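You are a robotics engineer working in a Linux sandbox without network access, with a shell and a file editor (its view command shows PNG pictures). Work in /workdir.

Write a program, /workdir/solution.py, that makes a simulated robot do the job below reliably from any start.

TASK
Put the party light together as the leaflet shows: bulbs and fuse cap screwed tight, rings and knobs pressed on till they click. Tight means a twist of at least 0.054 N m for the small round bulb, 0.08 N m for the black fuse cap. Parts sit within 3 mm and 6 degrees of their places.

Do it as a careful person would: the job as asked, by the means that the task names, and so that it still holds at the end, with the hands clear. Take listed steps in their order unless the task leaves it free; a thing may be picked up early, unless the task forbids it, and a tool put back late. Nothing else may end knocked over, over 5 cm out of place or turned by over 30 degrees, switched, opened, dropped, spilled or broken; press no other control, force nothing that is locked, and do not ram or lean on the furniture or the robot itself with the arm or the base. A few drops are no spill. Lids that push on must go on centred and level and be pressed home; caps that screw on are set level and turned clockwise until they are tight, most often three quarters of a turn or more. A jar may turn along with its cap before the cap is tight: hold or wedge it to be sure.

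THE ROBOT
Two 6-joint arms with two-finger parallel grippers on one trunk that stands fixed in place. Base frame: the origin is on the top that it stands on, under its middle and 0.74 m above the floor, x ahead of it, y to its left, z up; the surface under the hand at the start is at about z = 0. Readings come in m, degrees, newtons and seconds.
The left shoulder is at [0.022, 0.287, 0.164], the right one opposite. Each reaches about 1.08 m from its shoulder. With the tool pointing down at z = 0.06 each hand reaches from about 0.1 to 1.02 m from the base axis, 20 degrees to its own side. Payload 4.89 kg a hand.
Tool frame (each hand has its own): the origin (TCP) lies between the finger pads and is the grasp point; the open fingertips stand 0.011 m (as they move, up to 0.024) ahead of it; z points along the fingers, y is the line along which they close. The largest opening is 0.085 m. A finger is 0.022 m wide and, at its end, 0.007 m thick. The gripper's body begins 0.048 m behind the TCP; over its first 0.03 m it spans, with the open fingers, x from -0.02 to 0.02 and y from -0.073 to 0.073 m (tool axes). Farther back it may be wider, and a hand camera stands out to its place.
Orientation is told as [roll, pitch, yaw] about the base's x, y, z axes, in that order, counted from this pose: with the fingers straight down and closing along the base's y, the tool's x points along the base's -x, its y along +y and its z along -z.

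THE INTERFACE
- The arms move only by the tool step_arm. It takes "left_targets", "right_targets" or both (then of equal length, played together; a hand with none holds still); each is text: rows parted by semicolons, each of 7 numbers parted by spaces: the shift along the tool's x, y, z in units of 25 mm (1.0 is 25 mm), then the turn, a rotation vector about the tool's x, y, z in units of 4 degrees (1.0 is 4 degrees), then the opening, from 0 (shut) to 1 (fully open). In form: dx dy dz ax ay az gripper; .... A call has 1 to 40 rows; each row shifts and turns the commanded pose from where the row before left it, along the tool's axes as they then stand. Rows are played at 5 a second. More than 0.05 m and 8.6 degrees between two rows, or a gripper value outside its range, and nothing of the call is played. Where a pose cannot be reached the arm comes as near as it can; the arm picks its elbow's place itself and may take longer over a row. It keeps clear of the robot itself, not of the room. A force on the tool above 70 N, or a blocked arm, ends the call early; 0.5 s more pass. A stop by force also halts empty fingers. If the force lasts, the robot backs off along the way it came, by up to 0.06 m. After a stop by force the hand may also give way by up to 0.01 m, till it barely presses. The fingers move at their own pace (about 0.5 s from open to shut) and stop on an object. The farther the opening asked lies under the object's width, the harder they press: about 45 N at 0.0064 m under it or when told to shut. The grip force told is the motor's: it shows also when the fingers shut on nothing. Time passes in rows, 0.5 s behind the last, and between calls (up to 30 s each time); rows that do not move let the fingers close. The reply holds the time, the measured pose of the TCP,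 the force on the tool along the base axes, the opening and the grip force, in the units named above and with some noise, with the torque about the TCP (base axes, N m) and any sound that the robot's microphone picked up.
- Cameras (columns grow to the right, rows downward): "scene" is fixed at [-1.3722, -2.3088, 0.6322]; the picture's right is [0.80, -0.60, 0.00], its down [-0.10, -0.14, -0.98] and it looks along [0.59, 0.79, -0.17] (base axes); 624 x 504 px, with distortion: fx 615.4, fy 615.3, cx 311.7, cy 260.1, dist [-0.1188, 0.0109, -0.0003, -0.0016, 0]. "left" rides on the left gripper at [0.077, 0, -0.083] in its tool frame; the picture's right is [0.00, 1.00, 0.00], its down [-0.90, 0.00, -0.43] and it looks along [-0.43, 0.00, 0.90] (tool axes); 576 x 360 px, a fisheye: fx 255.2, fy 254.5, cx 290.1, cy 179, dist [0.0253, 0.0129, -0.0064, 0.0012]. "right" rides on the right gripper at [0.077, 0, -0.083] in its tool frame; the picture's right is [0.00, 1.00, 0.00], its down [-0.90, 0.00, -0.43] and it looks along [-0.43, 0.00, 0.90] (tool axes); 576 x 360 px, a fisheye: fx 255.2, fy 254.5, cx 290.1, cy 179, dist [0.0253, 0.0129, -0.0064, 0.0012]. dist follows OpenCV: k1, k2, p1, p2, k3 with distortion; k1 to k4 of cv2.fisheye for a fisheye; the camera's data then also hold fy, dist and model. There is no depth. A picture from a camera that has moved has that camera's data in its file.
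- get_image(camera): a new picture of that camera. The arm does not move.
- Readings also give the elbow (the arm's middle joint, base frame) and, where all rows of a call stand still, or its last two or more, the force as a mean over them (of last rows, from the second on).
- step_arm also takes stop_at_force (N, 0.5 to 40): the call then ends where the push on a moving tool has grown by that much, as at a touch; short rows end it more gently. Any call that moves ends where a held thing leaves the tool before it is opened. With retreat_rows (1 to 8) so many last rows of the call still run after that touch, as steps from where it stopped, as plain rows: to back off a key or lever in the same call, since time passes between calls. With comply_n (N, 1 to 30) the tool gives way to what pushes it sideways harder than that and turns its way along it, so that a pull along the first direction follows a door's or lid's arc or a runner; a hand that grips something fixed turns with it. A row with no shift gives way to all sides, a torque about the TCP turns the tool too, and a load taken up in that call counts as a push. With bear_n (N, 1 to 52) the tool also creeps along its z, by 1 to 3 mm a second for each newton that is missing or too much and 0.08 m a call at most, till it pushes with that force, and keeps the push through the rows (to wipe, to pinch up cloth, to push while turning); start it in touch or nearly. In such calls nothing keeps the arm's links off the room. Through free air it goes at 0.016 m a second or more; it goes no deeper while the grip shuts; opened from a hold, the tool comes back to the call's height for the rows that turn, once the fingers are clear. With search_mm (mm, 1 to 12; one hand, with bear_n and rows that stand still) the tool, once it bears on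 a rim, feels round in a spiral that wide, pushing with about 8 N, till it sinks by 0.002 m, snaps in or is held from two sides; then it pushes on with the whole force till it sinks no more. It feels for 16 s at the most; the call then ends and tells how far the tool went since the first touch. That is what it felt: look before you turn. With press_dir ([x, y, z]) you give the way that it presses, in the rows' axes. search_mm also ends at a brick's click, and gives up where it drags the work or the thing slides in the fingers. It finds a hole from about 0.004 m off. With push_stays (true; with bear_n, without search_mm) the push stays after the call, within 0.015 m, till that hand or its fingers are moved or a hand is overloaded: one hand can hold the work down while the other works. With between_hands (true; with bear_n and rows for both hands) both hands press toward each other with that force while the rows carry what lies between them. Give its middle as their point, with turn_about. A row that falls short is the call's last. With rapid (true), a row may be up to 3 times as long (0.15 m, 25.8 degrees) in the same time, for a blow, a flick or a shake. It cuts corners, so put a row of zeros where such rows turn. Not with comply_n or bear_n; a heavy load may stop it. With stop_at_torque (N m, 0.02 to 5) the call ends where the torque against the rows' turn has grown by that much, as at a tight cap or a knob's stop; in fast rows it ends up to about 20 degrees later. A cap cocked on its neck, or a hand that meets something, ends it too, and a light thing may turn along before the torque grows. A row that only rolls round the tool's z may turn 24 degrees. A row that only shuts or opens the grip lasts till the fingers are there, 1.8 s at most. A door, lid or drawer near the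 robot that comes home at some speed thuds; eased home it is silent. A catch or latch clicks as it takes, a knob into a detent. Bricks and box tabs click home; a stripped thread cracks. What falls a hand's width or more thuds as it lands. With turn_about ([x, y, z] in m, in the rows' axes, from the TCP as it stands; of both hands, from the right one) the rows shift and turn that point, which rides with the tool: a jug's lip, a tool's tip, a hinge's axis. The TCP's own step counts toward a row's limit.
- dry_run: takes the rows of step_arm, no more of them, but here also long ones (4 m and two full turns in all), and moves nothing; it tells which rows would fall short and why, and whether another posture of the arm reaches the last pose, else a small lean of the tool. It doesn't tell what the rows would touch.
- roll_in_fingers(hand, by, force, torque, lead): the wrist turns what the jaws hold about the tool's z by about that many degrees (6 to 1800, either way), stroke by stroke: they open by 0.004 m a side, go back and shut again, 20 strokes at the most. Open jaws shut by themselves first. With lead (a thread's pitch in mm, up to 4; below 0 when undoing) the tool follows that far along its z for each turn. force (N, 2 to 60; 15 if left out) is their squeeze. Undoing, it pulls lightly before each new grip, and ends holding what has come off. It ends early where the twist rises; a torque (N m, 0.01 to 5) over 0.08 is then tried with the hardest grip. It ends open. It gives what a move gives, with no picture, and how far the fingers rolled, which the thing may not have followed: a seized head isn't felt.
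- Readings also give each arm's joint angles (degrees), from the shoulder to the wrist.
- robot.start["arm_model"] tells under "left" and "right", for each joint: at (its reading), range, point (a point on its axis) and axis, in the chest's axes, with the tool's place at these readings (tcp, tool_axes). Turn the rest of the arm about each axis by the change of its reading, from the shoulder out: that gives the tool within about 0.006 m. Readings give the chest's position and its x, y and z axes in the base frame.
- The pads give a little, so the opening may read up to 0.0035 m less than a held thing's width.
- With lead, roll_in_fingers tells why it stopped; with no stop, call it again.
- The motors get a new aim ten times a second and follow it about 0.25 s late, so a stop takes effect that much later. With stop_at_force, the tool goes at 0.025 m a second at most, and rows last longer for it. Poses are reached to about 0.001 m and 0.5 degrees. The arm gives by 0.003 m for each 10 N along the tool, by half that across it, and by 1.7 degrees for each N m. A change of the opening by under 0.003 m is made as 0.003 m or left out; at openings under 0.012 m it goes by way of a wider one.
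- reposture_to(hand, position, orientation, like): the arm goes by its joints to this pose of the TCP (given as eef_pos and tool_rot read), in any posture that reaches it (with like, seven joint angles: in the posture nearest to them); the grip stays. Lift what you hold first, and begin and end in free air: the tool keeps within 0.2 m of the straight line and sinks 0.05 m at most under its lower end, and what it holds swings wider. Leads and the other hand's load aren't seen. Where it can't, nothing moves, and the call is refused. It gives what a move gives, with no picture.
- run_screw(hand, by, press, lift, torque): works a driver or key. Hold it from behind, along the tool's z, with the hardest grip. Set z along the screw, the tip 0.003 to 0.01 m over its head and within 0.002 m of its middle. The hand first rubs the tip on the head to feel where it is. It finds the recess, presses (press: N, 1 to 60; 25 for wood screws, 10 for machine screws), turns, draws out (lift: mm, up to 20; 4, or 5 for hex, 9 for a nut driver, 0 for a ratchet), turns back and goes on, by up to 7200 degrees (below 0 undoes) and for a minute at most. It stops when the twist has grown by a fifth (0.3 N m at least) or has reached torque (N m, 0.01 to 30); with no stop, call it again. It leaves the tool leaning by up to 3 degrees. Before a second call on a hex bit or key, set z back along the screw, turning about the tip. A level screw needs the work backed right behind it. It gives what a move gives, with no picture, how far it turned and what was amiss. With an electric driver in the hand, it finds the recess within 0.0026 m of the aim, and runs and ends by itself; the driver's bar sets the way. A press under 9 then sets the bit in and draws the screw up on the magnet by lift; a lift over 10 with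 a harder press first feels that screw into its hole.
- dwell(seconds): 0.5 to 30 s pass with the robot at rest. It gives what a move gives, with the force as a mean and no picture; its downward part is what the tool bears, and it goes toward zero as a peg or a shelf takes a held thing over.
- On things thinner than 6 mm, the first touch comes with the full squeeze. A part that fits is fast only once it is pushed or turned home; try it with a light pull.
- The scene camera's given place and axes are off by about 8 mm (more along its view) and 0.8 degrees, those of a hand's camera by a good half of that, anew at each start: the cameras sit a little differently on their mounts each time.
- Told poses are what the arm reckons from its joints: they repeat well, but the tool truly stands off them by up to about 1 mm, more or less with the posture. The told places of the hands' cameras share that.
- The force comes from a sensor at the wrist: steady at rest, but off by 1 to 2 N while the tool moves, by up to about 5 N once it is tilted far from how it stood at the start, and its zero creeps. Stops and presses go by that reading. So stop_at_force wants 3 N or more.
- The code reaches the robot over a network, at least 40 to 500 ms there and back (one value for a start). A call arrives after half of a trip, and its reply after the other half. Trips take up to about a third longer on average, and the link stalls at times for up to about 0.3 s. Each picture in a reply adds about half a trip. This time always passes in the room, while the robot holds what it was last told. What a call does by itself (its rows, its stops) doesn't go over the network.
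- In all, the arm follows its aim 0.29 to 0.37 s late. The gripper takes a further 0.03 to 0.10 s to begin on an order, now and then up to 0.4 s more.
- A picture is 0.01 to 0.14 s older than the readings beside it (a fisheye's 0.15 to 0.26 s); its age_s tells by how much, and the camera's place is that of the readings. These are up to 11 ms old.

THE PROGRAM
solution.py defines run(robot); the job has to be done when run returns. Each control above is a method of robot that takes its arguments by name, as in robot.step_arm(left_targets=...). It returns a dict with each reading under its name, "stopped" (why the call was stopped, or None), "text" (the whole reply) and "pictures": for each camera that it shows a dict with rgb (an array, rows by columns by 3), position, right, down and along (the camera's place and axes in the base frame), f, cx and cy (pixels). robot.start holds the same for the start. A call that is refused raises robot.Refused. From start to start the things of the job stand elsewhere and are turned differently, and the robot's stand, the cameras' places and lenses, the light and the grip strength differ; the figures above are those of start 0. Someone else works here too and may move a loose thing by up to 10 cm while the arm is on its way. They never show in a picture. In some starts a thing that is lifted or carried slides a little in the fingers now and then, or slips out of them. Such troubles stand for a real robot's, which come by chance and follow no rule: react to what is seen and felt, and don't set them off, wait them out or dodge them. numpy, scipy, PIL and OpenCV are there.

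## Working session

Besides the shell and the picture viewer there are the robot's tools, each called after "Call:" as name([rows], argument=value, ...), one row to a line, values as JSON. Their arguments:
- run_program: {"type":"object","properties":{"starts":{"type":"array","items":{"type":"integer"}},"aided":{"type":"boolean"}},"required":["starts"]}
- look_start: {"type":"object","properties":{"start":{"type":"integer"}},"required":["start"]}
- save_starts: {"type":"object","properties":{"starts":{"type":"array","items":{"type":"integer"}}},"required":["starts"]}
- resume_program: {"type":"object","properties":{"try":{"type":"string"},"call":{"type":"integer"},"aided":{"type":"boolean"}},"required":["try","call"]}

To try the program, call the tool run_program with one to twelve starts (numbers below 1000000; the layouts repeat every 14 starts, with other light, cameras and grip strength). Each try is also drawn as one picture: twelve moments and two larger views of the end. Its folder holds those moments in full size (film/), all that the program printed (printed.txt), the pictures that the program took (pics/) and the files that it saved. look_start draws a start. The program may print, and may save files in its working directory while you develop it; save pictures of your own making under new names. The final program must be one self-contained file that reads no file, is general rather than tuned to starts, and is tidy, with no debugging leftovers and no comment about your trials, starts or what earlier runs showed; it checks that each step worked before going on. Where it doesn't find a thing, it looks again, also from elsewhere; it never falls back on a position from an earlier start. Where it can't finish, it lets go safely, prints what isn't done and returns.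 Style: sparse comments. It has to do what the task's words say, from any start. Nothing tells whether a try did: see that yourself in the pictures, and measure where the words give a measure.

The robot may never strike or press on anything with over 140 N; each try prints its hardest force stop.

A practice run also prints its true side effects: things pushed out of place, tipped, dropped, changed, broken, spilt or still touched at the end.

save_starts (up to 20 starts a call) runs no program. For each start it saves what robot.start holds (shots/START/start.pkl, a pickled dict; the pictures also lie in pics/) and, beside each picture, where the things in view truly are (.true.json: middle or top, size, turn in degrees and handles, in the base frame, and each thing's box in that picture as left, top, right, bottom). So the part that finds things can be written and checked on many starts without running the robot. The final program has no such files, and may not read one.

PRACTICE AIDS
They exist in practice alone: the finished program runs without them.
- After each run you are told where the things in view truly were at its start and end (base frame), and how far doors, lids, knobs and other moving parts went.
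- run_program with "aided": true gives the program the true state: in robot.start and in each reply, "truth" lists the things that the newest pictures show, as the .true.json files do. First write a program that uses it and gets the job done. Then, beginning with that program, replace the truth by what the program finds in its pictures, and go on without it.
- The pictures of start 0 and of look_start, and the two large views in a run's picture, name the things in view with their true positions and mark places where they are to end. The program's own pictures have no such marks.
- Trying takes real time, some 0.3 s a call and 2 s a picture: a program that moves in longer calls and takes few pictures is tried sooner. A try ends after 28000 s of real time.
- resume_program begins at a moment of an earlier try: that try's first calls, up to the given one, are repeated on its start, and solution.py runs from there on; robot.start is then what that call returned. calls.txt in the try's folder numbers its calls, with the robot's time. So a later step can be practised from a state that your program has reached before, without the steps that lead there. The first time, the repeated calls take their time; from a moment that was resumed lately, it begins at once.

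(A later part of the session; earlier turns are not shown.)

View /workdir/tmp/m1.png

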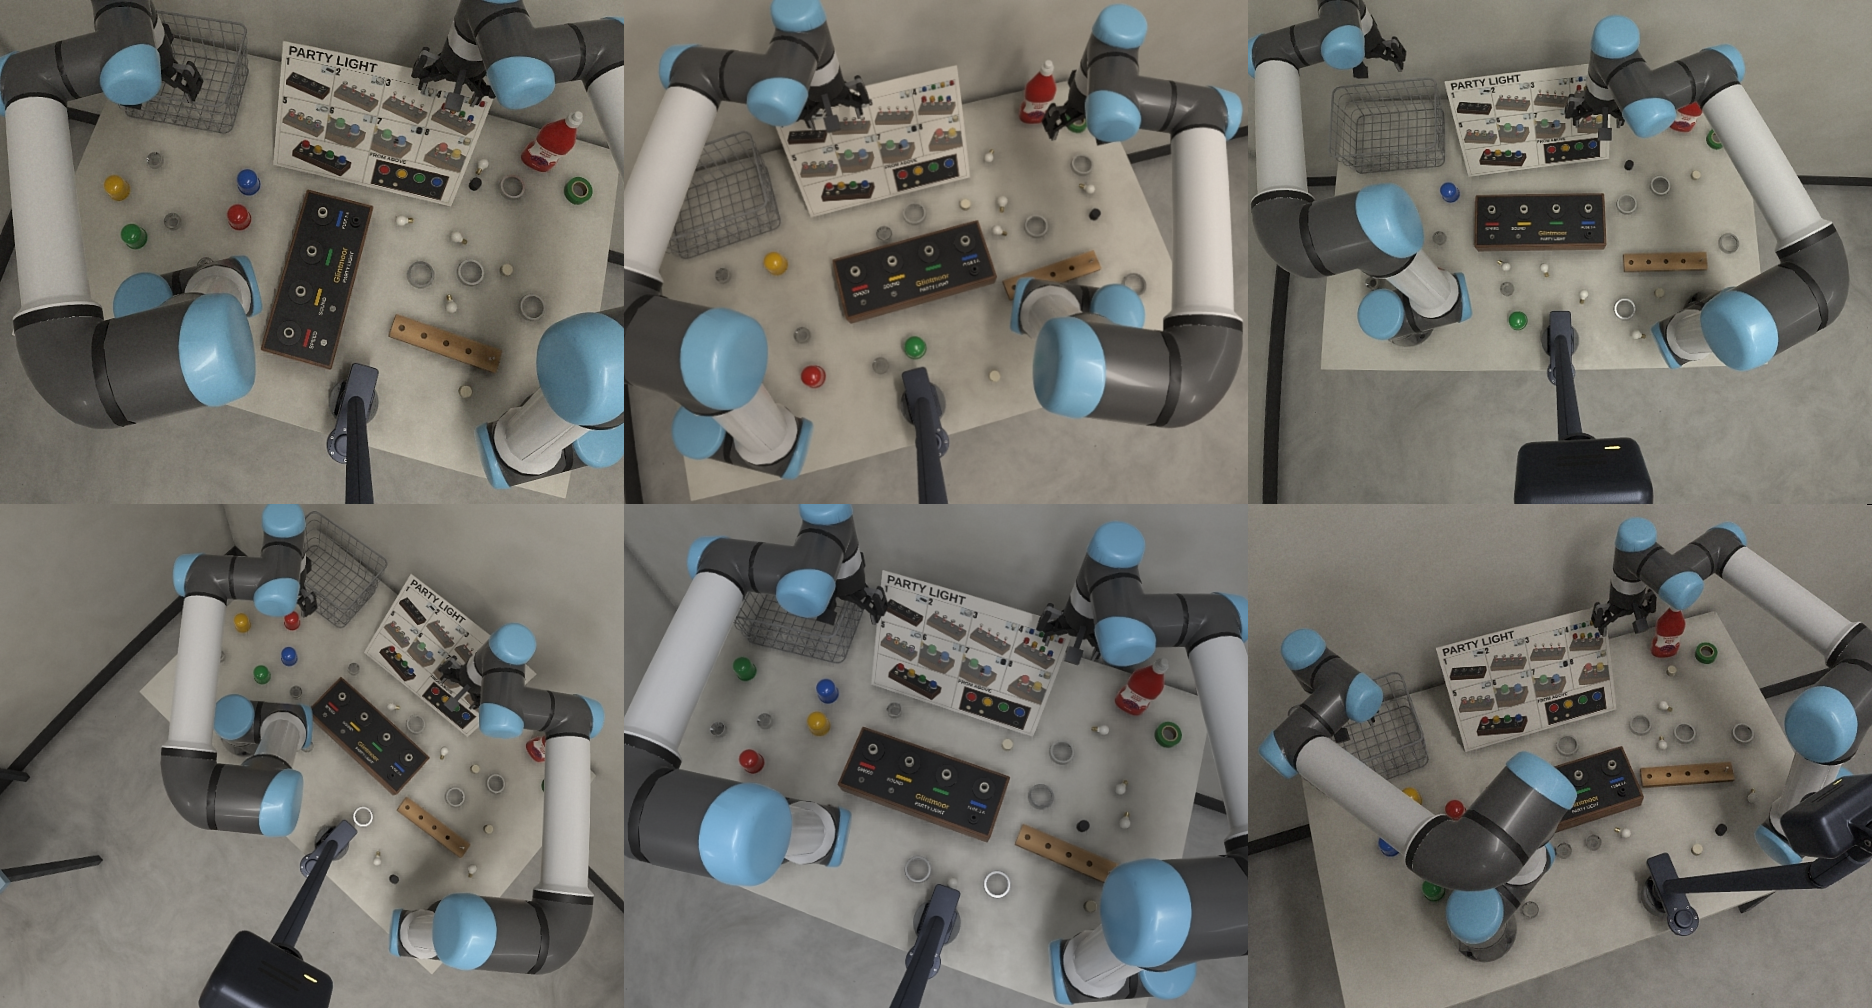

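View /workdir/tmp/m2.png

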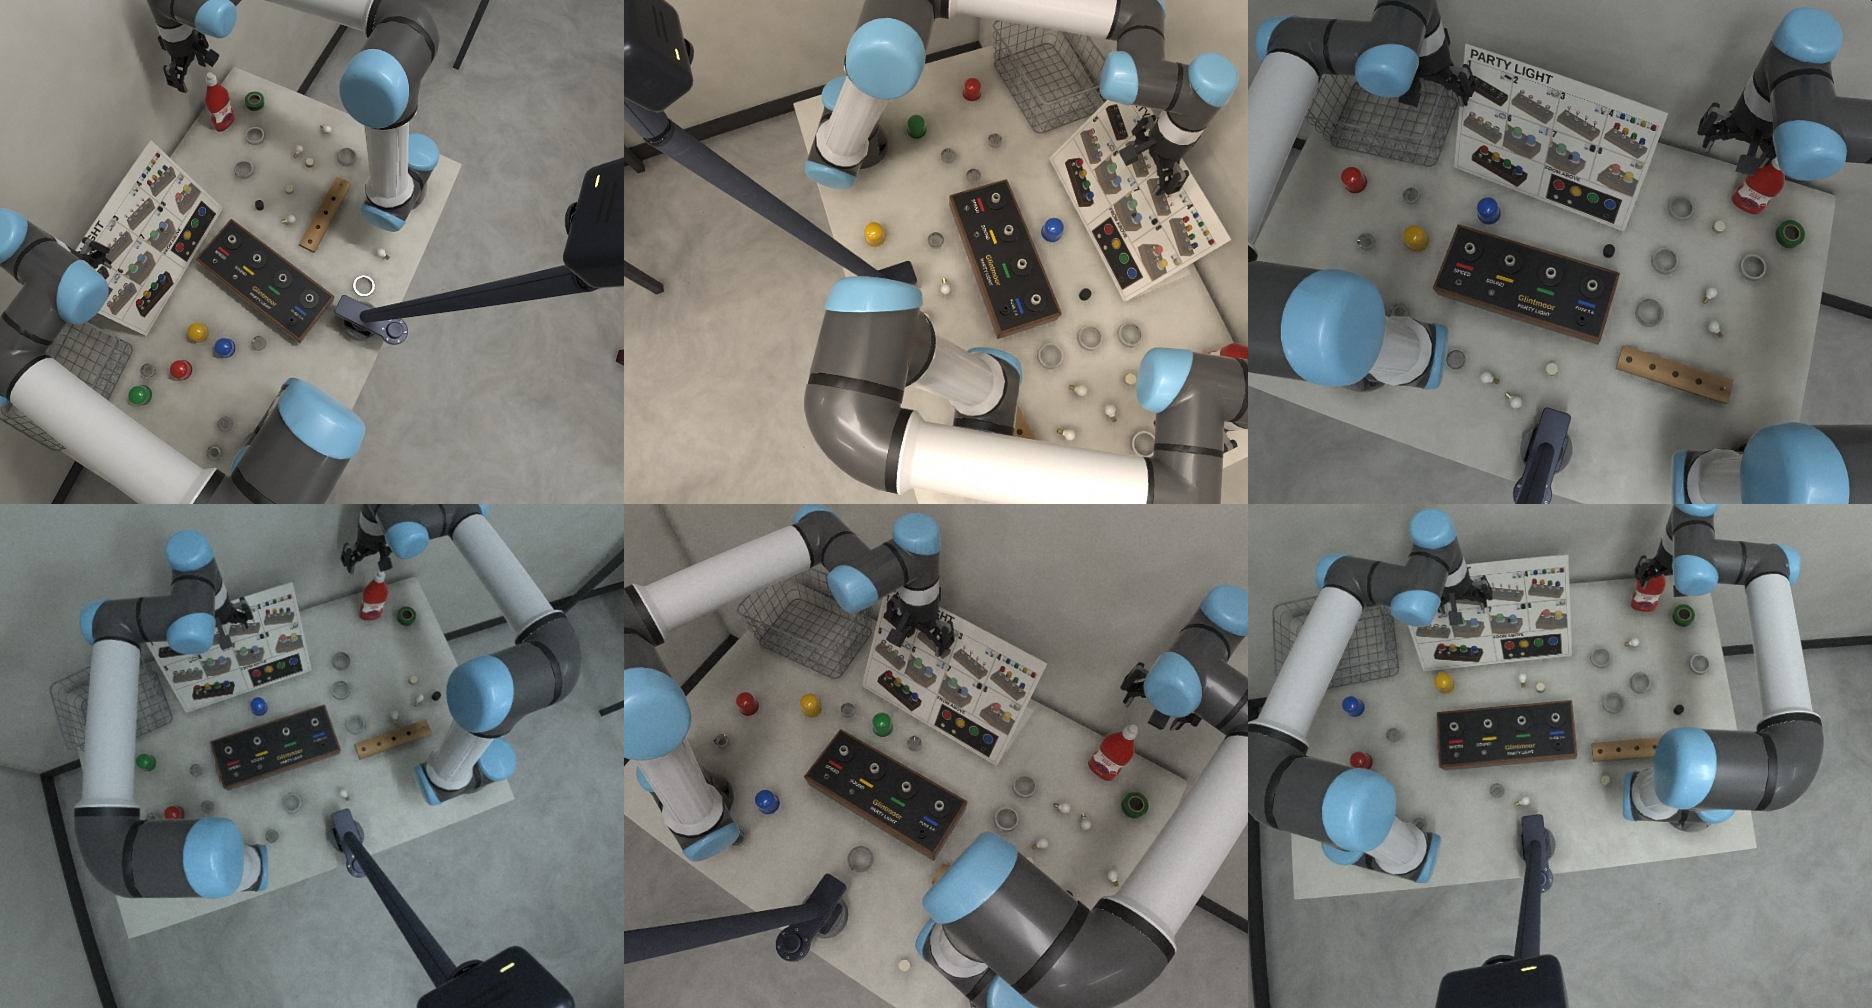

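```bash
cd /workdir; cat > solution.py <<'E'
import time, pickle
import numpy as np, cv2
from scipy.spatial.transform import Rotation as Rot

R0 = np.diag([-1.0, 1.0, -1.0])
def rpy2R(r): return Rot.from_euler('xyz', r, degrees=True).as_matrix() @ R0

class Bot:
    def __init__(s, robot):
        s.r = robot; s.last = robot.start
        s.cmd = {h: (np.array(robot.start[h+'_eef_pos']), rpy2R(robot.start[h+'_tool_rot'])) for h in ('left','right')}
        s.g = {'left':1.0,'right':1.0}
    def move(s, h, p, R, **kw):
        p0,Ra = s.cmd[h]; p=np.array(p,float)
        rv = Rot.from_matrix(Ra.T@R).as_rotvec()
        n = max(1,int(np.ceil(max(np.linalg.norm(p-p0)/0.04, np.degrees(np.linalg.norm(rv))/8))))
        rows=[]
        for i in range(n):
            Ri = Ra@Rot.from_rotvec(rv*i/n).as_matrix()
            d = Ri.T@((p-p0)/n)/0.025
            a = np.degrees(rv/n)/4
            rows.append(' '.join('%.5f'%v for v in [*d,*a,s.g[h]]))
        t=time.time()
        s.last = s.r.step_arm(**{h+'_targets':';'.join(rows)}, **kw)
        print('step',time.time()-t, list(s.last['pictures'].keys()))
        s.cmd[h]=(p,R)
        print(s.last['text'])
        return s.last

def run(robot):
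    print([a for a in dir(robot) if not a.startswith('_')])
    print(robot.start.get('truth'))
    b=Bot(robot)
    b.move('left',[0.45,0.5,0.4],rpy2R([0,0,0]))
    for y,x,z in [(0.12,0.47,0.30),(0.22,0.52,0.25),(0.12,0.52,0.25),(0.02,0.52,0.25),(0.22,0.48,0.17),(0.12,0.48,0.17),(0.02,0.48,0.17)]:
        b.move('right',[x,y,z],rpy2R([0,-10,0]))
        t=time.time()
        r=robot.get_image(camera='right')
        print('img',time.time()-t, r.keys(), r['text'], r.get('truth'))
E
```

```text
(no output)
```

Call:
run_program(starts=[9], aided=true)

```text
start 9: the program ran to its end; ended at 14 s after 15 calls; force stops 0; side effects: none; picture: runs/003_start9/film.png
truly, at the start (base frame, m): party light case middle [0.305, 0.14, 0.039], turned -90.0 degrees; lamp reflector middle [0.294, 0.515, 0.007], turned -39.0 degrees; red lamp dome middle [0.422, 0.6, 0.026], turned 69.0 degrees; lamp reflector middle [0.428, 0.461, 0.007], turned 104.0 degrees; yellow lamp dome middle [0.333, 0.408, 0.026], turned -70.0 degrees; lamp reflector middle [0.112, 0.232, 0.007], turned -29.0 degrees; green lamp dome middle [0.131, 0.578, 0.026], turned -80.0 degrees; lamp reflector middle [0.17, 0.385, 0.007], turned 73.0 degrees; blue lamp dome middle [0.442, 0.277, 0.026], turned 95.0 degrees; cartridge fuse middle [0.216, -0.309, 0.021], turned -91.0 degrees; small round bulb middle [0.096, 0.153, 0.01], turned 177.0 degrees; chrome dome ring middle [0.585, -0.135, 0.007], turned 73.0 degrees; small round bulb middle [0.335, -0.27, 0.01], turned 148.0 degrees; chrome dome ring middle [0.452, -0.129, 0.007], turned -122.0 degrees; small round bulb middle [0.071, 0.093, 0.01], turned -23.0 degrees; chrome dome ring middle [0.328, -0.125, 0.007],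 turned -154.0 degrees
truly, at the end (base frame, m): party light case middle [0.305, 0.14, 0.039], turned -90.0 degrees; lamp reflector middle [0.294, 0.515, 0.007], turned -39.0 degrees; red lamp dome middle [0.422, 0.6, 0.026], turned 69.0 degrees; lamp reflector middle [0.428, 0.461, 0.007], turned 104.0 degrees; yellow lamp dome middle [0.333, 0.408, 0.026], turned -70.0 degrees; lamp reflector middle [0.112, 0.232, 0.007], turned -29.0 degrees; green lamp dome middle [0.131, 0.578, 0.026], turned -80.0 degrees; lamp reflector middle [0.17, 0.385, 0.007], turned 73.0 degrees; blue lamp dome middle [0.442, 0.277, 0.026], turned 95.0 degrees; small round bulb middle [0.096, 0.153, 0.01], turned 177.0 degrees; chrome dome ring middle [0.585, -0.135, 0.007], turned 73.0 degrees; small round bulb middle [0.335, -0.27, 0.01], turned 148.0 degrees; chrome dome ring middle [0.452, -0.129, 0.007], turned -122.0 degrees; small round bulb middle [0.071, 0.093, 0.01], turned -23.0 degrees; chrome dome ring middle [0.328, -0.125, 0.007], turned -154.0 degrees; small round bulb middle [0.403, -0.24, 0.01], turned 70.0 degrees
axes: [[1.0, -0.0001, 0.0], [0.0001, 1.0, 0.0], [0.0, 0.0, 1.0]]
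img 0.5858142375946045 dict_keys(['stopped', 'text', 'taken', 'truth', 'pictures']) taken [{'name': 'party light case', 'centre': [0.305, 0.14, 0.039], 'size': [0.36, 0.15, 0.078], 'yaw': -90.0, 'tilt': 0, 'foot_top_z': [0.0, 0.078]}, {'name': 'lamp reflector', 'centre': [0.294, 0.515, 0.007], 'size': [0.038, 0.038, 0.014], 'yaw': -39.0, 'tilt': 0, 'foot_top_z': [0.0, 0.014]}, {'name': 'red lamp dome', 'centre': [0.422, 0.6, 0.026], 'size': [0.052, 0.052, 0.052], 'yaw': 69.0, 'tilt': 0, 'foot_top_z': [0.0, 0.052]}, {'name': 'lamp reflector', 'centre': [0.428, 0.461, 0.007], 'size': [0.038, 0.038, 0.014], 'yaw': 104.0, 'tilt': 0, 'foot_top_z': [0.0, 0.014]}, {'name': 'yellow lamp dome', 'centre': [0.333, 0.408, 0.026], 'size': [0.052, 0.052, 0.052], 'yaw': -70.0, 'tilt': 0, 'foot_top_z': [0.0, 0.052]}, {'name': 'lamp reflector', 'centre': [0.112, 0.232, 0.007], 'size': [0.038, 0.038, 0.014], 'yaw': -29.0, 'tilt': 0, 'foot_top_z': [0.0, 0.014]}, {'name': 'green lamp dome', 'centre': [0.131, 0.578, 0.026], 'size': [0.052, 0.052, 0.052], 'yaw': -80.0, 'tilt': 0, 'foot_top_z': [0.0, 0.052]}, {'name': 'lamp reflector', 'centre': [0.17, 0.385, 0.007], 'size': [0.038, 0.038, 0.014], 'yaw': 73.0, 'tilt': 0, 'foot_top_z': [0.0, 0.014]}, {'name': 'blue lamp dome', 'centre': [0.442, 0.277, 0.026], 'size': [0.052, 0.052, 0.052], 'yaw': 95.0, 'tilt': 0, 'foot_top_z': [0.0, 0.052]}, {'name': 'small round bulb', 'centre': [0.096, 0.153, 0.01], 'size': [0.025, 0.024, 0.041], 'yaw': 177.0, 'tilt': 77, 'foot_top_z': [-0.006, 0.026]}, {'name': 'chrome dome ring', 'centre': [0.585, -0.135, 0.007], 'size': [0.059, 0.059, 0.013], 'yaw': 73.0, 'tilt': 0, 'foot_top_z': [0.0, 0.013]}, {'name': 'small round bulb', 'centre': [0.335, -0.27, 0.01], 'size': [0.025, 0.024, 0.041], 'yaw': 148.0, 'tilt':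 77, 'foot_top_z': [-0.006, 0.026]}, {'name': 'chrome dome ring', 'centre': [0.452, -0.129, 0.007], 'size': [0.059, 0.059, 0.013], 'yaw': -122.0, 'tilt': 0, 'foot_top_z': [0.0, 0.013]}, {'name': 'small round bulb', 'centre': [0.071, 0.093, 0.01], 'size': [0.025, 0.024, 0.041], 'yaw': -23.0, 'tilt': 77, 'foot_top_z': [-0.006, 0.026]}, {'name': 'chrome dome ring', 'centre': [0.328, -0.125, 0.007], 'size': [0.059, 0.059, 0.013], 'yaw': -154.0, 'tilt': 0, 'foot_top_z': [0.0, 0.013]}, {'name': 'small round bulb', 'centre': [0.403, -0.24, 0.01], 'size': [0.025, 0.024, 0.041], 'yaw': 70.0, 'tilt': 77, 'foot_top_z': [-0.006, 0.026]}]
```

```bash
cd /workdir; ls -R runs/003_start9 | head -60; cat runs/003_start9/calls.txt | cut -c1-200; cut -c1-300 runs/003_start9/printed.txt | head -60
```

```text
runs/003_start9:
calls.txt
film
film.png
pics
printed.txt
solution.py

runs/003_start9/film:
00_0s.png
01_0s.png
02_6s.png
03_6s.png
04_6s.png
05_6s.png
06_11s.png
07_11s.png
08_11s.png
09_11s.png
10_14s.png
11_14s.png

runs/003_start9/pics:
000_left.json
000_left.png
000_right.json
000_right.png
000_scene.json
000_scene.png
003_right.json
003_right.png
006_right.json
006_right.png
008_right.json
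008_right.png
010_right.json
010_right.png
012_right.json
012_right.png
015_right.json
015_right.png
017_right.json
017_right.png
1 1.7 s step_arm
2 4.1 s step_arm
3 4.1 s get_image
4 5.7 s step_arm
5 5.8 s get_image
6 7.2 s step_arm
7 7.2 s get_image
8 8.6 s step_arm
9 8.7 s get_image
10 10.7 s step_arm
11 10.7 s get_image
12 12.1 s step_arm
13 12.2 s get_image
14 13.5 s step_arm
15 13.6 s get_image
['Refused', 'start']
[{'name': 'party light case', 'centre': [0.305, 0.14, 0.039], 'size': [0.36, 0.15, 0.078], 'yaw': -90.0, 'tilt': 0, 'foot_top_z': [0.0, 0.078]}, {'name': 'lamp reflector', 'centre': [0.294, 0.515, 0.007], 'size': [0.038, 0.038, 0.014], 'yaw': -39.0, 'tilt': 0, 'foot_top_z': [0.0, 0.014]}, {'name': '
step 0.9629192352294922 []
time: 1.7
left_eef_pos: [0.4497, 0.4995, 0.3998]
left_tool_rot: [-0.1, -0.2, 0.0]
left_wrist_force: [-0.6, 0.0, -0.1]
left_torque: [0.03, -0.08, 0.01]
left_gripper_width: 0.0852
left_grip_force: 0.0
left_joint angles: [-31.3, -15.3, 0.0, 95.4, 80.1, 89.9, -31.3]
left_elbow: [-0.0321, 0.3561, 0.5739]
right_eef_pos: [0.5385, -0.157, 0.3611]
right_tool_rot: [0.0, 0.0, 0.0]
right_wrist_force: [-0.2, 0.0, 0.1]
right_torque: [-0.01, -0.03, -0.01]
right_gripper_width: 0.0852
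right_grip_force: 0.0
right_joint angles: [14.6, 5.0, 0.0, 82.6, 87.7, 90.0, 14.6]
right_elbow: [0.094, -0.404, 0.587]
left joints allow a turn about the tool's z of: [140.0, -200.0]
chest position: [-0.0001, -0.0002, 0.164]
chest axes: [[1.0, 0.0001, 0.0], [-0.0001, 1.0, 0.0], [0.0, 0.0, 1.0]]
step 1.3129501342773438 []
time: 4.1
left_eef_pos: [0.4499, 0.4995, 0.3997]
left_tool_rot: [0.0, 0.0, 0.0]
left_wrist_force: [-0.4, -0.1, -0.2]
left_torque: [0.03, -0.06, 0.01]
left_gripper_width: 0.0852
left_grip_force: 0.1
left_joint angles: [-31.2, -15.2, 0.0, 95.3, 80.1, 90.0, -31.1]
left_elbow: [-0.0321, 0.3561, 0.5739]
right_eef_pos: [0.4698, 0.1198, 0.3001]
right_tool_rot: [0.0, -10.0, 0.0]
right_wrist_force: [-0.3, 0.4, -0.3]
right_torque: [-0.05, -0.06, 0.0]
right_gripper_width: 0.0852
right_grip_force: 0.0
right_joint angles: [43.9, 20.6, 0.0, 74.6, 102.5, 96.9, 43.5]
right_elbow: [0.1631, -0.311, 0.5619]
right joints allow a turn about the tool's z of: [130.0, -210.0]
chest position: [-0.0001, -0.0002, 0.164]
chest axes: [[1.0, 0.0001, 0.0], [-0.0001, 1.0, 0.0], [0.0, 0.0, 1.0]]
img 0.7537808418273926 dict_keys(['stopped', 'text', 'taken', 'truth', 'pictures']) taken [{'name': 'party light case', 'centre': [0.305, 0.14, 0.039], 'size': [0.36, 0.15, 0.078], 'yaw': -90.0, 'tilt': 0, 'foot_top_z': [0.0, 0.078]}, {'name': 'lamp reflector', 'centre': [0.294, 0.515, 0.007], 'size
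step 0.9356870651245117 []
time: 5.7
left_eef_pos: [0.4499, 0.4996, 0.3998]
left_tool_rot: [0.0, 0.0, 0.0]
left_wrist_force: [-0.4, 0.1, -0.1]
left_torque: [0.01, -0.05, 0.01]
left_gripper_width: 0.0852
left_grip_force: 0.1
left_joint angles: [-31.2, -15.2, 0.0, 95.3, 80.1, 90.0, -31.1]
left_elbow: [-0.0321, 0.3561, 0.5739]
right_eef_pos: [0.5197, 0.2203, 0.2499]
right_tool_rot: [0.0, -9.9, 0.0]
right_wrist_force: [-0.1, 0.7, -0.1]
right_torque: [-0.1, -0.04, 0.0]
right_gripper_width: 0.0852
```

```bash
cd /workdir; python3 -c "
import cv2,numpy as np,glob
fs=sorted(glob.glob('runs/003_start9/pics/*_right.png'))[1:]
ims=[cv2.resize(cv2.imread(f)[::-1,::-1],None,fx=1.7,fy=1.7,interpolation=cv2.INTER_CUBIC) for f in fs]
cv2.imwrite('tmp/m1.png',np.vstack([np.hstack(ims[0:2]),np.hstack(ims[2:4])]))
cv2.imwrite('tmp/m2.png',np.vstack([np.hstack(ims[4:6]),np.hstack([ims[6],ims[6]*0])]))
"
```

```text
(no output)
```

View /workdir/tmp/m1.png

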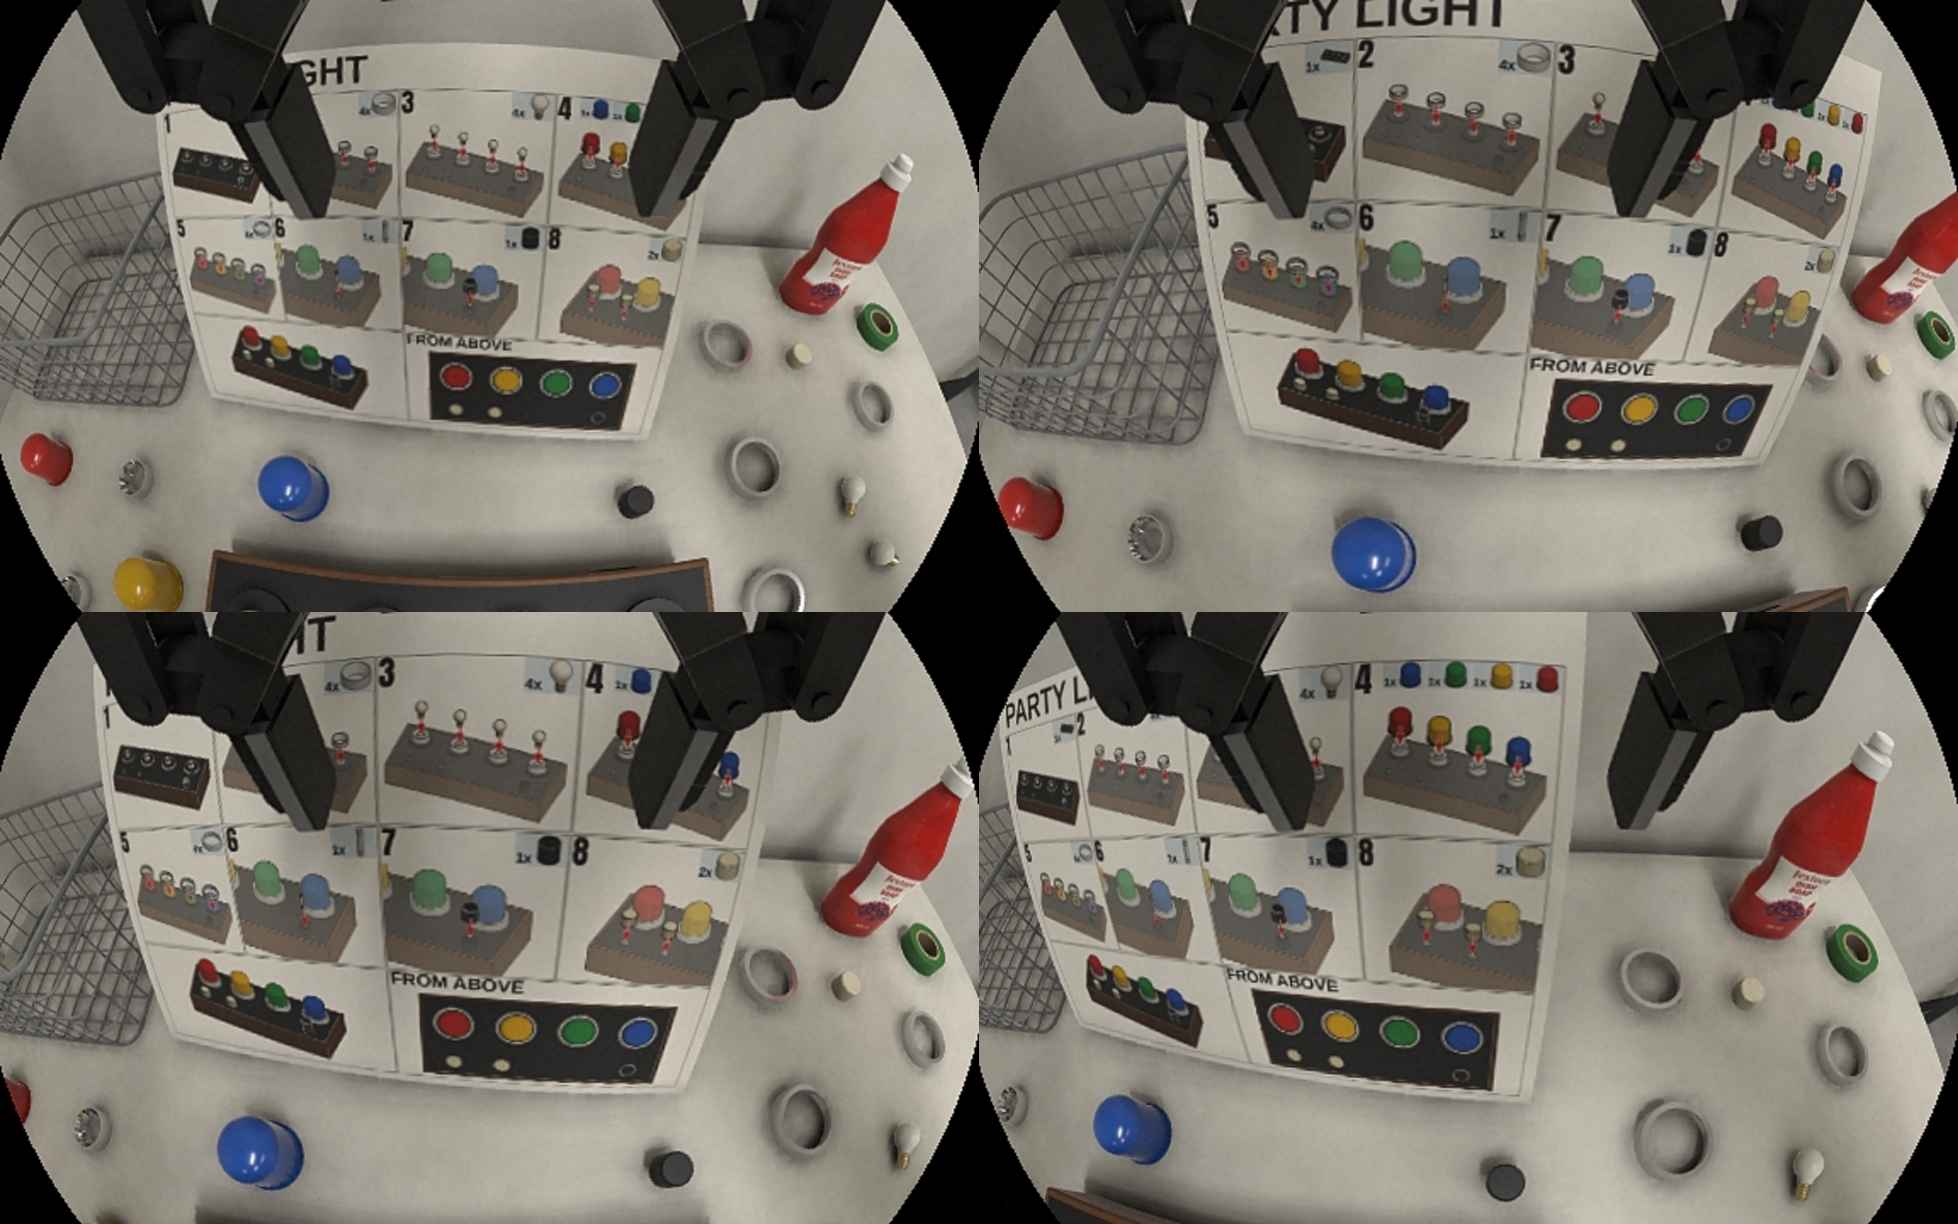

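View /workdir/tmp/m2.png

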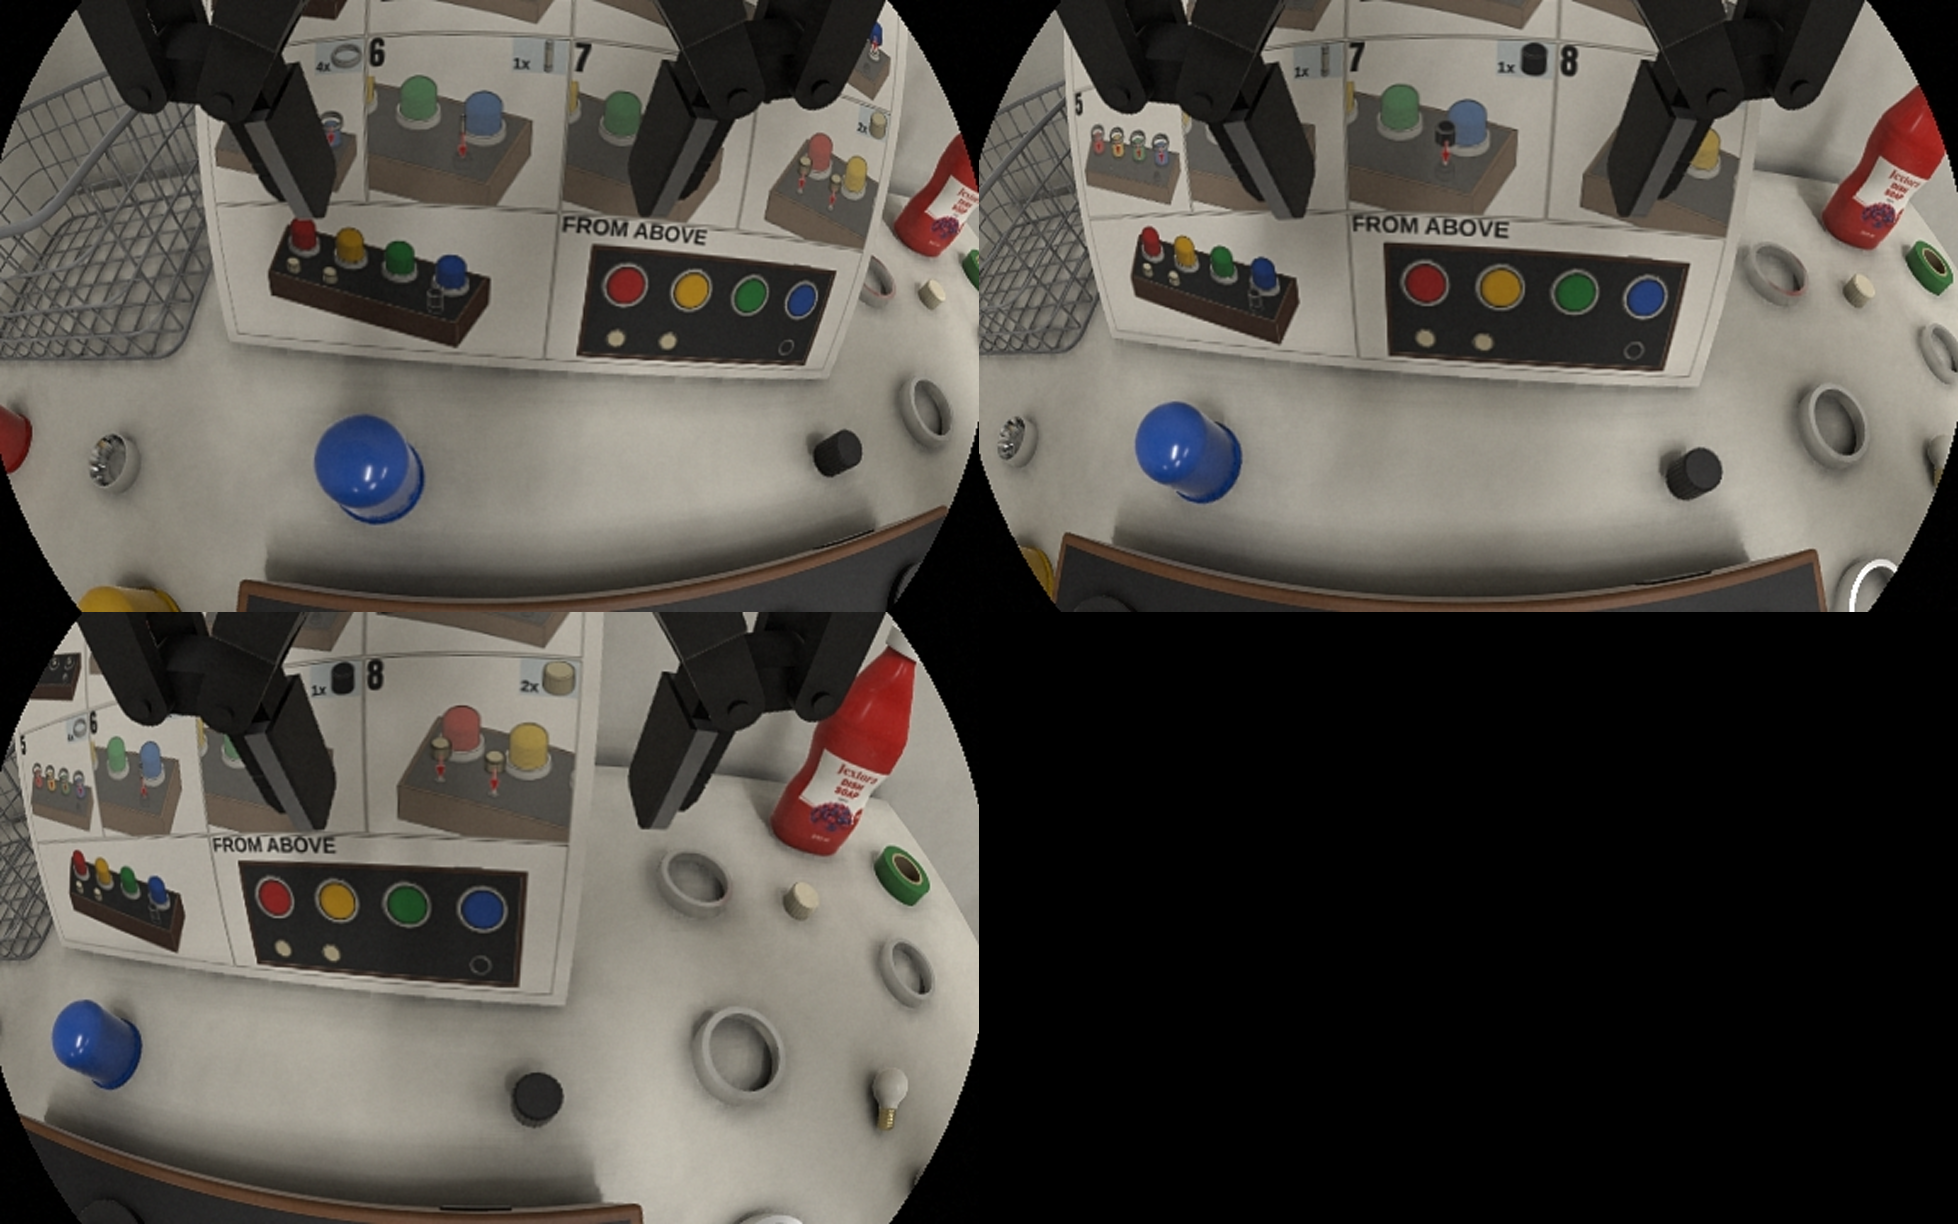

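```bash
cd /workdir; python3 - <<'E'
s=open('solution.py').read()
s=s[:s.index('def run(robot)')]
s=s.replace("        print('step',time.time()-t, list(s.last['pictures'].keys()))\n","").replace("        print(s.last['text'])\n","        if s.last['stopped']: print(s.last['text'])\n")
open('tmp/lib0.py','w').write(s)
s+='''
CAM=np.array([0.077,0,-0.083]); AL=np.array([-0.43,0,0.903])
def look(b,h,tgt,rpy,d,off=(0,0,0)):
    R=rpy2R(rpy)
    cam=np.array(tgt)-R@AL*d+np.array(off)
    p=cam-R@CAM
    p0,Ra=b.cmd[h]
    if np.linalg.norm(p0[:2]-p[:2])>0.1:
        b.move(h,[p0[0],p0[1],0.16],Ra)
        b.move(h,[p[0],p[1],0.16],R)
    b.move(h,p,R)
    b.r.dwell(seconds=0.5)
    r=b.r.get_image(camera=h)
    print(h,tgt,rpy,d,p)
def run(robot):
    b=Bot(robot)
    b.move('left',[0.45,0.5,0.4],rpy2R([0,0,0]))
    b.move('right',[0.35,-0.05,0.3],rpy2R([0,0,0]))
    look(b,'right',[0.305,0.14,0.07],[0,25.5,0],0.3)
    look(b,'right',[0.33,0.02,0.07],[0,25.5,0],0.145)
    look(b,'right',[0.33,0.02,0.07],[0,-20,0],0.15)
    look(b,'right',[0.26,0.02,0.07],[0,25.5,0],0.145)
    look(b,'right',[0.26,0.02,0.07],[0,-20,0],0.15)
    look(b,'right',[0.26,0.22,0.07],[0,25.5,0],0.145)
    look(b,'right',[0.26,0.22,0.07],[0,-20,0],0.15)
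    look(b,'right',[0.335,-0.27,0.01],[0,25.5,0],0.14)
    look(b,'right',[0.335,-0.27,0.01],[0,-25,0],0.14)
    look(b,'right',[0.328,-0.125,0.01],[0,25.5,0],0.14)
    look(b,'right',[0.328,-0.125,0.01],[0,-25,0],0.14)
    look(b,'right',[0.216,-0.27,0.02],[0,25.5,0],0.16)
    look(b,'right',[0.216,-0.29,0.02],[0,-20,0],0.16)
    look(b,'right',[0.45,0.0,0.02],[0,0,0],0.15)
    look(b,'right',[0.56,-0.2,0.02],[0,-20,0],0.15)
    b.move('right',[0.45,-0.2,0.3],rpy2R([0,0,0]))
    look(b,'left',[0.428,0.461,0.01],[0,25.5,0],0.14)
    look(b,'left',[0.428,0.461,0.01],[0,-25,0],0.14)
    look(b,'left',[0.422,0.6,0.03],[0,25.5,0],0.16)
    look(b,'left',[0.422,0.6,0.03],[0,-30,0],0.17)
'''
open('solution.py','w').write(s)
E
cat > tmp/mont.py <<'E'
import cv2,numpy as np,glob,sys
def mont(fs,out,cols=3,crop=None,scale=1,flip=True,labels=None):
    ims=[]
    for i,f in enumerate(fs):
        im=cv2.imread(f) if isinstance(f,str) else f
        if crop: im=im[crop[1]:crop[3],crop[0]:crop[2]]
        if flip: im=im[::-1,::-1]
        im=cv2.resize(im,None,fx=scale,fy=scale,interpolation=cv2.INTER_CUBIC)
        lab=labels[i] if labels else (f.split('/')[-1][:-4] if isinstance(f,str) else str(i))
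        cv2.putText(im,lab,(3,14),cv2.FONT_HERSHEY_SIMPLEX,0.45,(0,255,255),1)
        ims.append(im)
    while len(ims)%cols: ims.append(ims[0]*0)
    cv2.imwrite(out,np.vstack([np.hstack(ims[i:i+cols]) for i in range(0,len(ims),cols)]))
E
```

```text
(no output)
```

Call:
run_program(starts=[9])

```text
start 9: the program ran to its end; ended at 91 s after 78 calls; force stops 3, the hardest at 123 N; side effects: none; picture: runs/004_start9/film.png
truly, at the start (base frame, m): party light case middle [0.305, 0.14, 0.039], turned -90.0 degrees; lamp reflector middle [0.294, 0.515, 0.007], turned -39.0 degrees; red lamp dome middle [0.422, 0.6, 0.026], turned 69.0 degrees; lamp reflector middle [0.428, 0.461, 0.007], turned 104.0 degrees; yellow lamp dome middle [0.333, 0.408, 0.026], turned -70.0 degrees; lamp reflector middle [0.112, 0.232, 0.007], turned -29.0 degrees; green lamp dome middle [0.131, 0.578, 0.026], turned -80.0 degrees; lamp reflector middle [0.17, 0.385, 0.007], turned 73.0 degrees; blue lamp dome middle [0.442, 0.277, 0.026], turned 95.0 degrees; cartridge fuse middle [0.216, -0.309, 0.021], turned -91.0 degrees; small round bulb middle [0.096, 0.153, 0.01], turned 177.0 degrees; chrome dome ring middle [0.585, -0.135, 0.007], turned 73.0 degrees; small round bulb middle [0.335, -0.27, 0.01], turned 148.0 degrees; chrome dome ring middle [0.452, -0.129, 0.007], turned -122.0 degrees; small round bulb middle [0.071, 0.093, 0.01], turned -23.0 degrees; chrome dome ring middle [0.328, -0.125, 0.007], turned -154.0 degrees
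truly, at the end (base frame, m): party light case middle [0.305, 0.14, 0.039], turned -90.0 degrees; lamp reflector middle [0.294, 0.515, 0.007], turned -39.0 degrees; red lamp dome middle [0.422, 0.6, 0.026], turned 69.0 degrees; lamp reflector middle [0.428, 0.461, 0.007], turned 104.0 degrees; yellow lamp dome middle [0.333, 0.408, 0.026], turned -70.0 degrees; lamp reflector middle [0.112, 0.232, 0.007], turned -29.0 degrees; green lamp dome middle [0.131, 0.578, 0.026], turned -80.0 degrees; lamp reflector middle [0.17, 0.385, 0.007], turned 73.0 degrees; blue lamp dome middle [0.442, 0.277, 0.026], turned 95.0 degrees; cartridge fuse middle [0.216, -0.309, 0.021], turned -91.0 degrees; small round bulb middle [0.096, 0.153, 0.01], turned 177.0 degrees; chrome dome ring middle [0.584, -0.138, 0.007], turned 66.0 degrees; small round bulb middle [0.335, -0.27, 0.01], turned 148.0 degrees; chrome dome ring middle [0.452, -0.129, 0.007], turned -122.0 degrees; small round bulb middle [0.071, 0.093, 0.01], turned -23.0 degrees; chrome dome ring middle [0.328, -0.125, 0.007], turned -154.0 degrees
.27        0.07196075]
right [0.216, -0.29, 0.02] [0, -20, 0] 0.16 [ 0.20267808 -0.29        0.08057687]
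right [0.45, 0.0, 0.02] [0, 0, 0] 0.15 [0.4625  0.      0.07245]
time: 71.4
left_eef_pos: [0.4498, 0.4995, 0.4001]
left_tool_rot: [0.0, 0.0, 0.0]
left_wrist_force: [-0.5, 0.1, -0.1]
left_torque: [0.01, -0.07, 0.02]
left_gripper_width: 0.0852
left_grip_force: 0.0
left_joint angles: [-31.2, -15.2, 0.0, 95.2, 80.0, 90.0, -31.2]
left_elbow: [-0.0321, 0.3561, 0.5739]
right_eef_pos: [0.5586, -0.1934, 0.0158]
right_tool_rot: [3.8, 3.7, 0.6]
right_wrist_force: [-2.5, -2.5, 4.5]
right_torque: [0.24, -0.05, 0.05]
right_gripper_width: 0.0855
right_grip_force: 0.0
right_joint angles: [8.3, 24.3, 0.0, 113.2, 134.3, 85.8, 7.8]
right_elbow: [0.232, -0.3881, 0.5511]
right joints allow a turn about the tool's z of: [160.0, -180.0]
chest position: [-0.0001, -0.0002, 0.164]
chest axes: [[1.0, 0.0001, 0.0001], [-0.0001, 1.0, 0.0], [-0.0001, 0.0, 1.0]]
stops so far: 2, the hardest at 123 N
stopped in row 3 (right hand): the force on the tool passed its limit at 123 N (the readings are from after the stop); the commanded pose is now the measured one
right [0.56, -0.2, 0.02] [0, -20, 0] 0.15 [ 0.5538072  -0.2         0.07356213]
time: 77.4
left_eef_pos: [0.4603, 0.4651, 0.0845]
left_tool_rot: [0.4, 21.7, 0.6]
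left_wrist_force: [-0.1, 0.3, -0.9]
left_torque: [0.02, 0.04, 0.0]
left_gripper_width: 0.0852
left_grip_force: 0.0
left_joint angles: [-21.0, 9.3, 0.0, 118.3, 107.3, 97.8, -19.0]
left_elbow: [0.127, 0.4379, 0.583]
right_eef_pos: [0.5563, -0.2064, 0.2632]
right_tool_rot: [3.4, 23.9, 1.7]
right_wrist_force: [-0.4, -1.4, 0.5]
right_torque: [0.16, -0.08, -0.11]
right_gripper_width: 0.0852
right_grip_force: 0.1
right_joint angles: [6.5, 18.2, 0.0, 78.3, 72.8, 84.7, 4.4]
right_elbow: [0.1909, -0.398, 0.568]
left joints allow a turn about the tool's z of: [150.0, -190.0]
chest position: [0.0, -0.0002, 0.164]
chest axes: [[1.0, -0.0001, 0.0], [0.0001, 1.0, 0.0], [0.0, 0.0, 1.0]]
stops so far: 3, the hardest at 123 N
stopped in row 10 (left hand): the force on the tool passed its limit at 70 N (the readings are from after the stop); the commanded pose is now the measured one
left [0.428, 0.461, 0.01] [0, 25.5, 0] 0.14 [0.46185622 0.461      0.04195767]
left [0.428, 0.461, 0.01] [0, -25, 0] 0.14 [0.42487589 0.461      0.05645187]
left [0.422, 0.6, 0.03] [0, 25.5, 0] 0.16 [0.45586902 0.6        0.08196075]
left [0.422, 0.6, 0.03] [0, -30, 0] 0.17 [0.3901225  0.6        0.09301345]
```

```bash
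cd /workdir; grep -v -E "^(left_|chest|right_(wrist|torque|grip|elbow))" runs/004_start9/printed.txt | head -40; cd tmp; python3 -c "
from mont import *
fs=sorted(glob.glob('../runs/004_start9/pics/*.png'))[3:]
print(fs)
mont(fs[:12],'m1.png',3); mont(fs[12:],'m2.png',3)
"
```

```text
right [0.305, 0.14, 0.07] [0, 25.5, 0] 0.3 [0.3389586  0.14       0.26198235]
right [0.33, 0.02, 0.07] [0, 25.5, 0] 0.145 [0.36385942 0.02       0.10695844]
right [0.33, 0.02, 0.07] [0, -20, 0] 0.15 [0.3238072  0.02       0.12356213]
right [0.26, 0.02, 0.07] [0, 25.5, 0] 0.145 [0.29385942 0.02       0.10695844]
right [0.26, 0.02, 0.07] [0, -20, 0] 0.15 [0.2538072  0.02       0.12356213]
right [0.26, 0.22, 0.07] [0, 25.5, 0] 0.145 [0.29385942 0.22       0.10695844]
right [0.26, 0.22, 0.07] [0, -20, 0] 0.15 [0.2538072  0.22       0.12356213]
time: 37.6
right_eef_pos: [0.3567, -0.2709, 0.0153]
right_tool_rot: [0.0, 47.2, 0.2]
right_joint angles: [1.9, 22.5, 0.0, 118.2, 93.5, 88.7, 1.1]
right joints allow a turn about the tool's z of: [170.0, -170.0]
stops so far: 1, the hardest at 82 N
stopped in row 3 (right hand): the force on the tool passed its limit at 82 N (the readings are from after the stop); the commanded pose is now the measured one
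right [0.335, -0.27, 0.01] [0, 25.5, 0] 0.14 [ 0.36885622 -0.27        0.04195767]
right [0.335, -0.27, 0.01] [0, -25, 0] 0.14 [ 0.33187589 -0.27        0.05645187]
right [0.328, -0.125, 0.01] [0, 25.5, 0] 0.14 [ 0.36185622 -0.125       0.04195767]
right [0.328, -0.125, 0.01] [0, -25, 0] 0.14 [ 0.32487589 -0.125       0.05645187]
right [0.216, -0.27, 0.02] [0, 25.5, 0] 0.16 [ 0.24986902 -0.27        0.07196075]
right [0.216, -0.29, 0.02] [0, -20, 0] 0.16 [ 0.20267808 -0.29        0.08057687]
right [0.45, 0.0, 0.02] [0, 0, 0] 0.15 [0.4625  0.      0.07245]
time: 71.4
right_eef_pos: [0.5586, -0.1934, 0.0158]
right_tool_rot: [3.8, 3.7, 0.6]
right_joint angles: [8.3, 24.3, 0.0, 113.2, 134.3, 85.8, 7.8]
right joints allow a turn about the tool's z of: [160.0, -180.0]
stops so far: 2, the hardest at 123 N
stopped in row 3 (right hand): the force on the tool passed its limit at 123 N (the readings are from after the stop); the commanded pose is now the measured one
right [0.56, -0.2, 0.02] [0, -20, 0] 0.15 [ 0.5538072  -0.2         0.07356213]
time: 77.4
right_eef_pos: [0.5563, -0.2064, 0.2632]
right_tool_rot: [3.4, 23.9, 1.7]
right_joint angles: [6.5, 18.2, 0.0, 78.3, 72.8, 84.7, 4.4]
left joints allow a turn about the tool's z of: [150.0, -190.0]
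stops so far: 3, the hardest at 123 N
stopped in row 10 (left hand): the force on the tool passed its limit at 70 N (the readings are from after the stop); the commanded pose is now the measured one
left [0.428, 0.461, 0.01] [0, 25.5, 0] 0.14 [0.46185622 0.461      0.04195767]
left [0.428, 0.461, 0.01] [0, -25, 0] 0.14 [0.42487589 0.461      0.05645187]
left [0.422, 0.6, 0.03] [0, 25.5, 0] 0.16 [0.45586902 0.6        0.08196075]
left [0.422, 0.6, 0.03] [0, -30, 0] 0.17 [0.3901225  0.6        0.09301345]
['../runs/004_start9/pics/008_right.png', '../runs/004_start9/pics/014_right.png', '../runs/004_start9/pics/018_right.png', '../runs/004_start9/pics/021_right.png', '../runs/004_start9/pics/025_right.png', '../runs/004_start9/pics/031_right.png', '../runs/004_start9/pics/034_right.png', '../runs/004_start9/pics/040_right.png', '../runs/004_start9/pics/044_right.png', '../runs/004_start9/pics/050_right.png', '../runs/004_start9/pics/053_right.png', '../runs/004_start9/pics/059_right.png', '../runs/004_start9/pics/063_right.png', '../runs/004_start9/pics/069_right.png', '../runs/004_start9/pics/075_right.png', '../runs/004_start9/pics/080_left.png', '../runs/004_start9/pics/083_left.png', '../runs/004_start9/pics/089_left.png', '../runs/004_start9/pics/093_left.png']
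```

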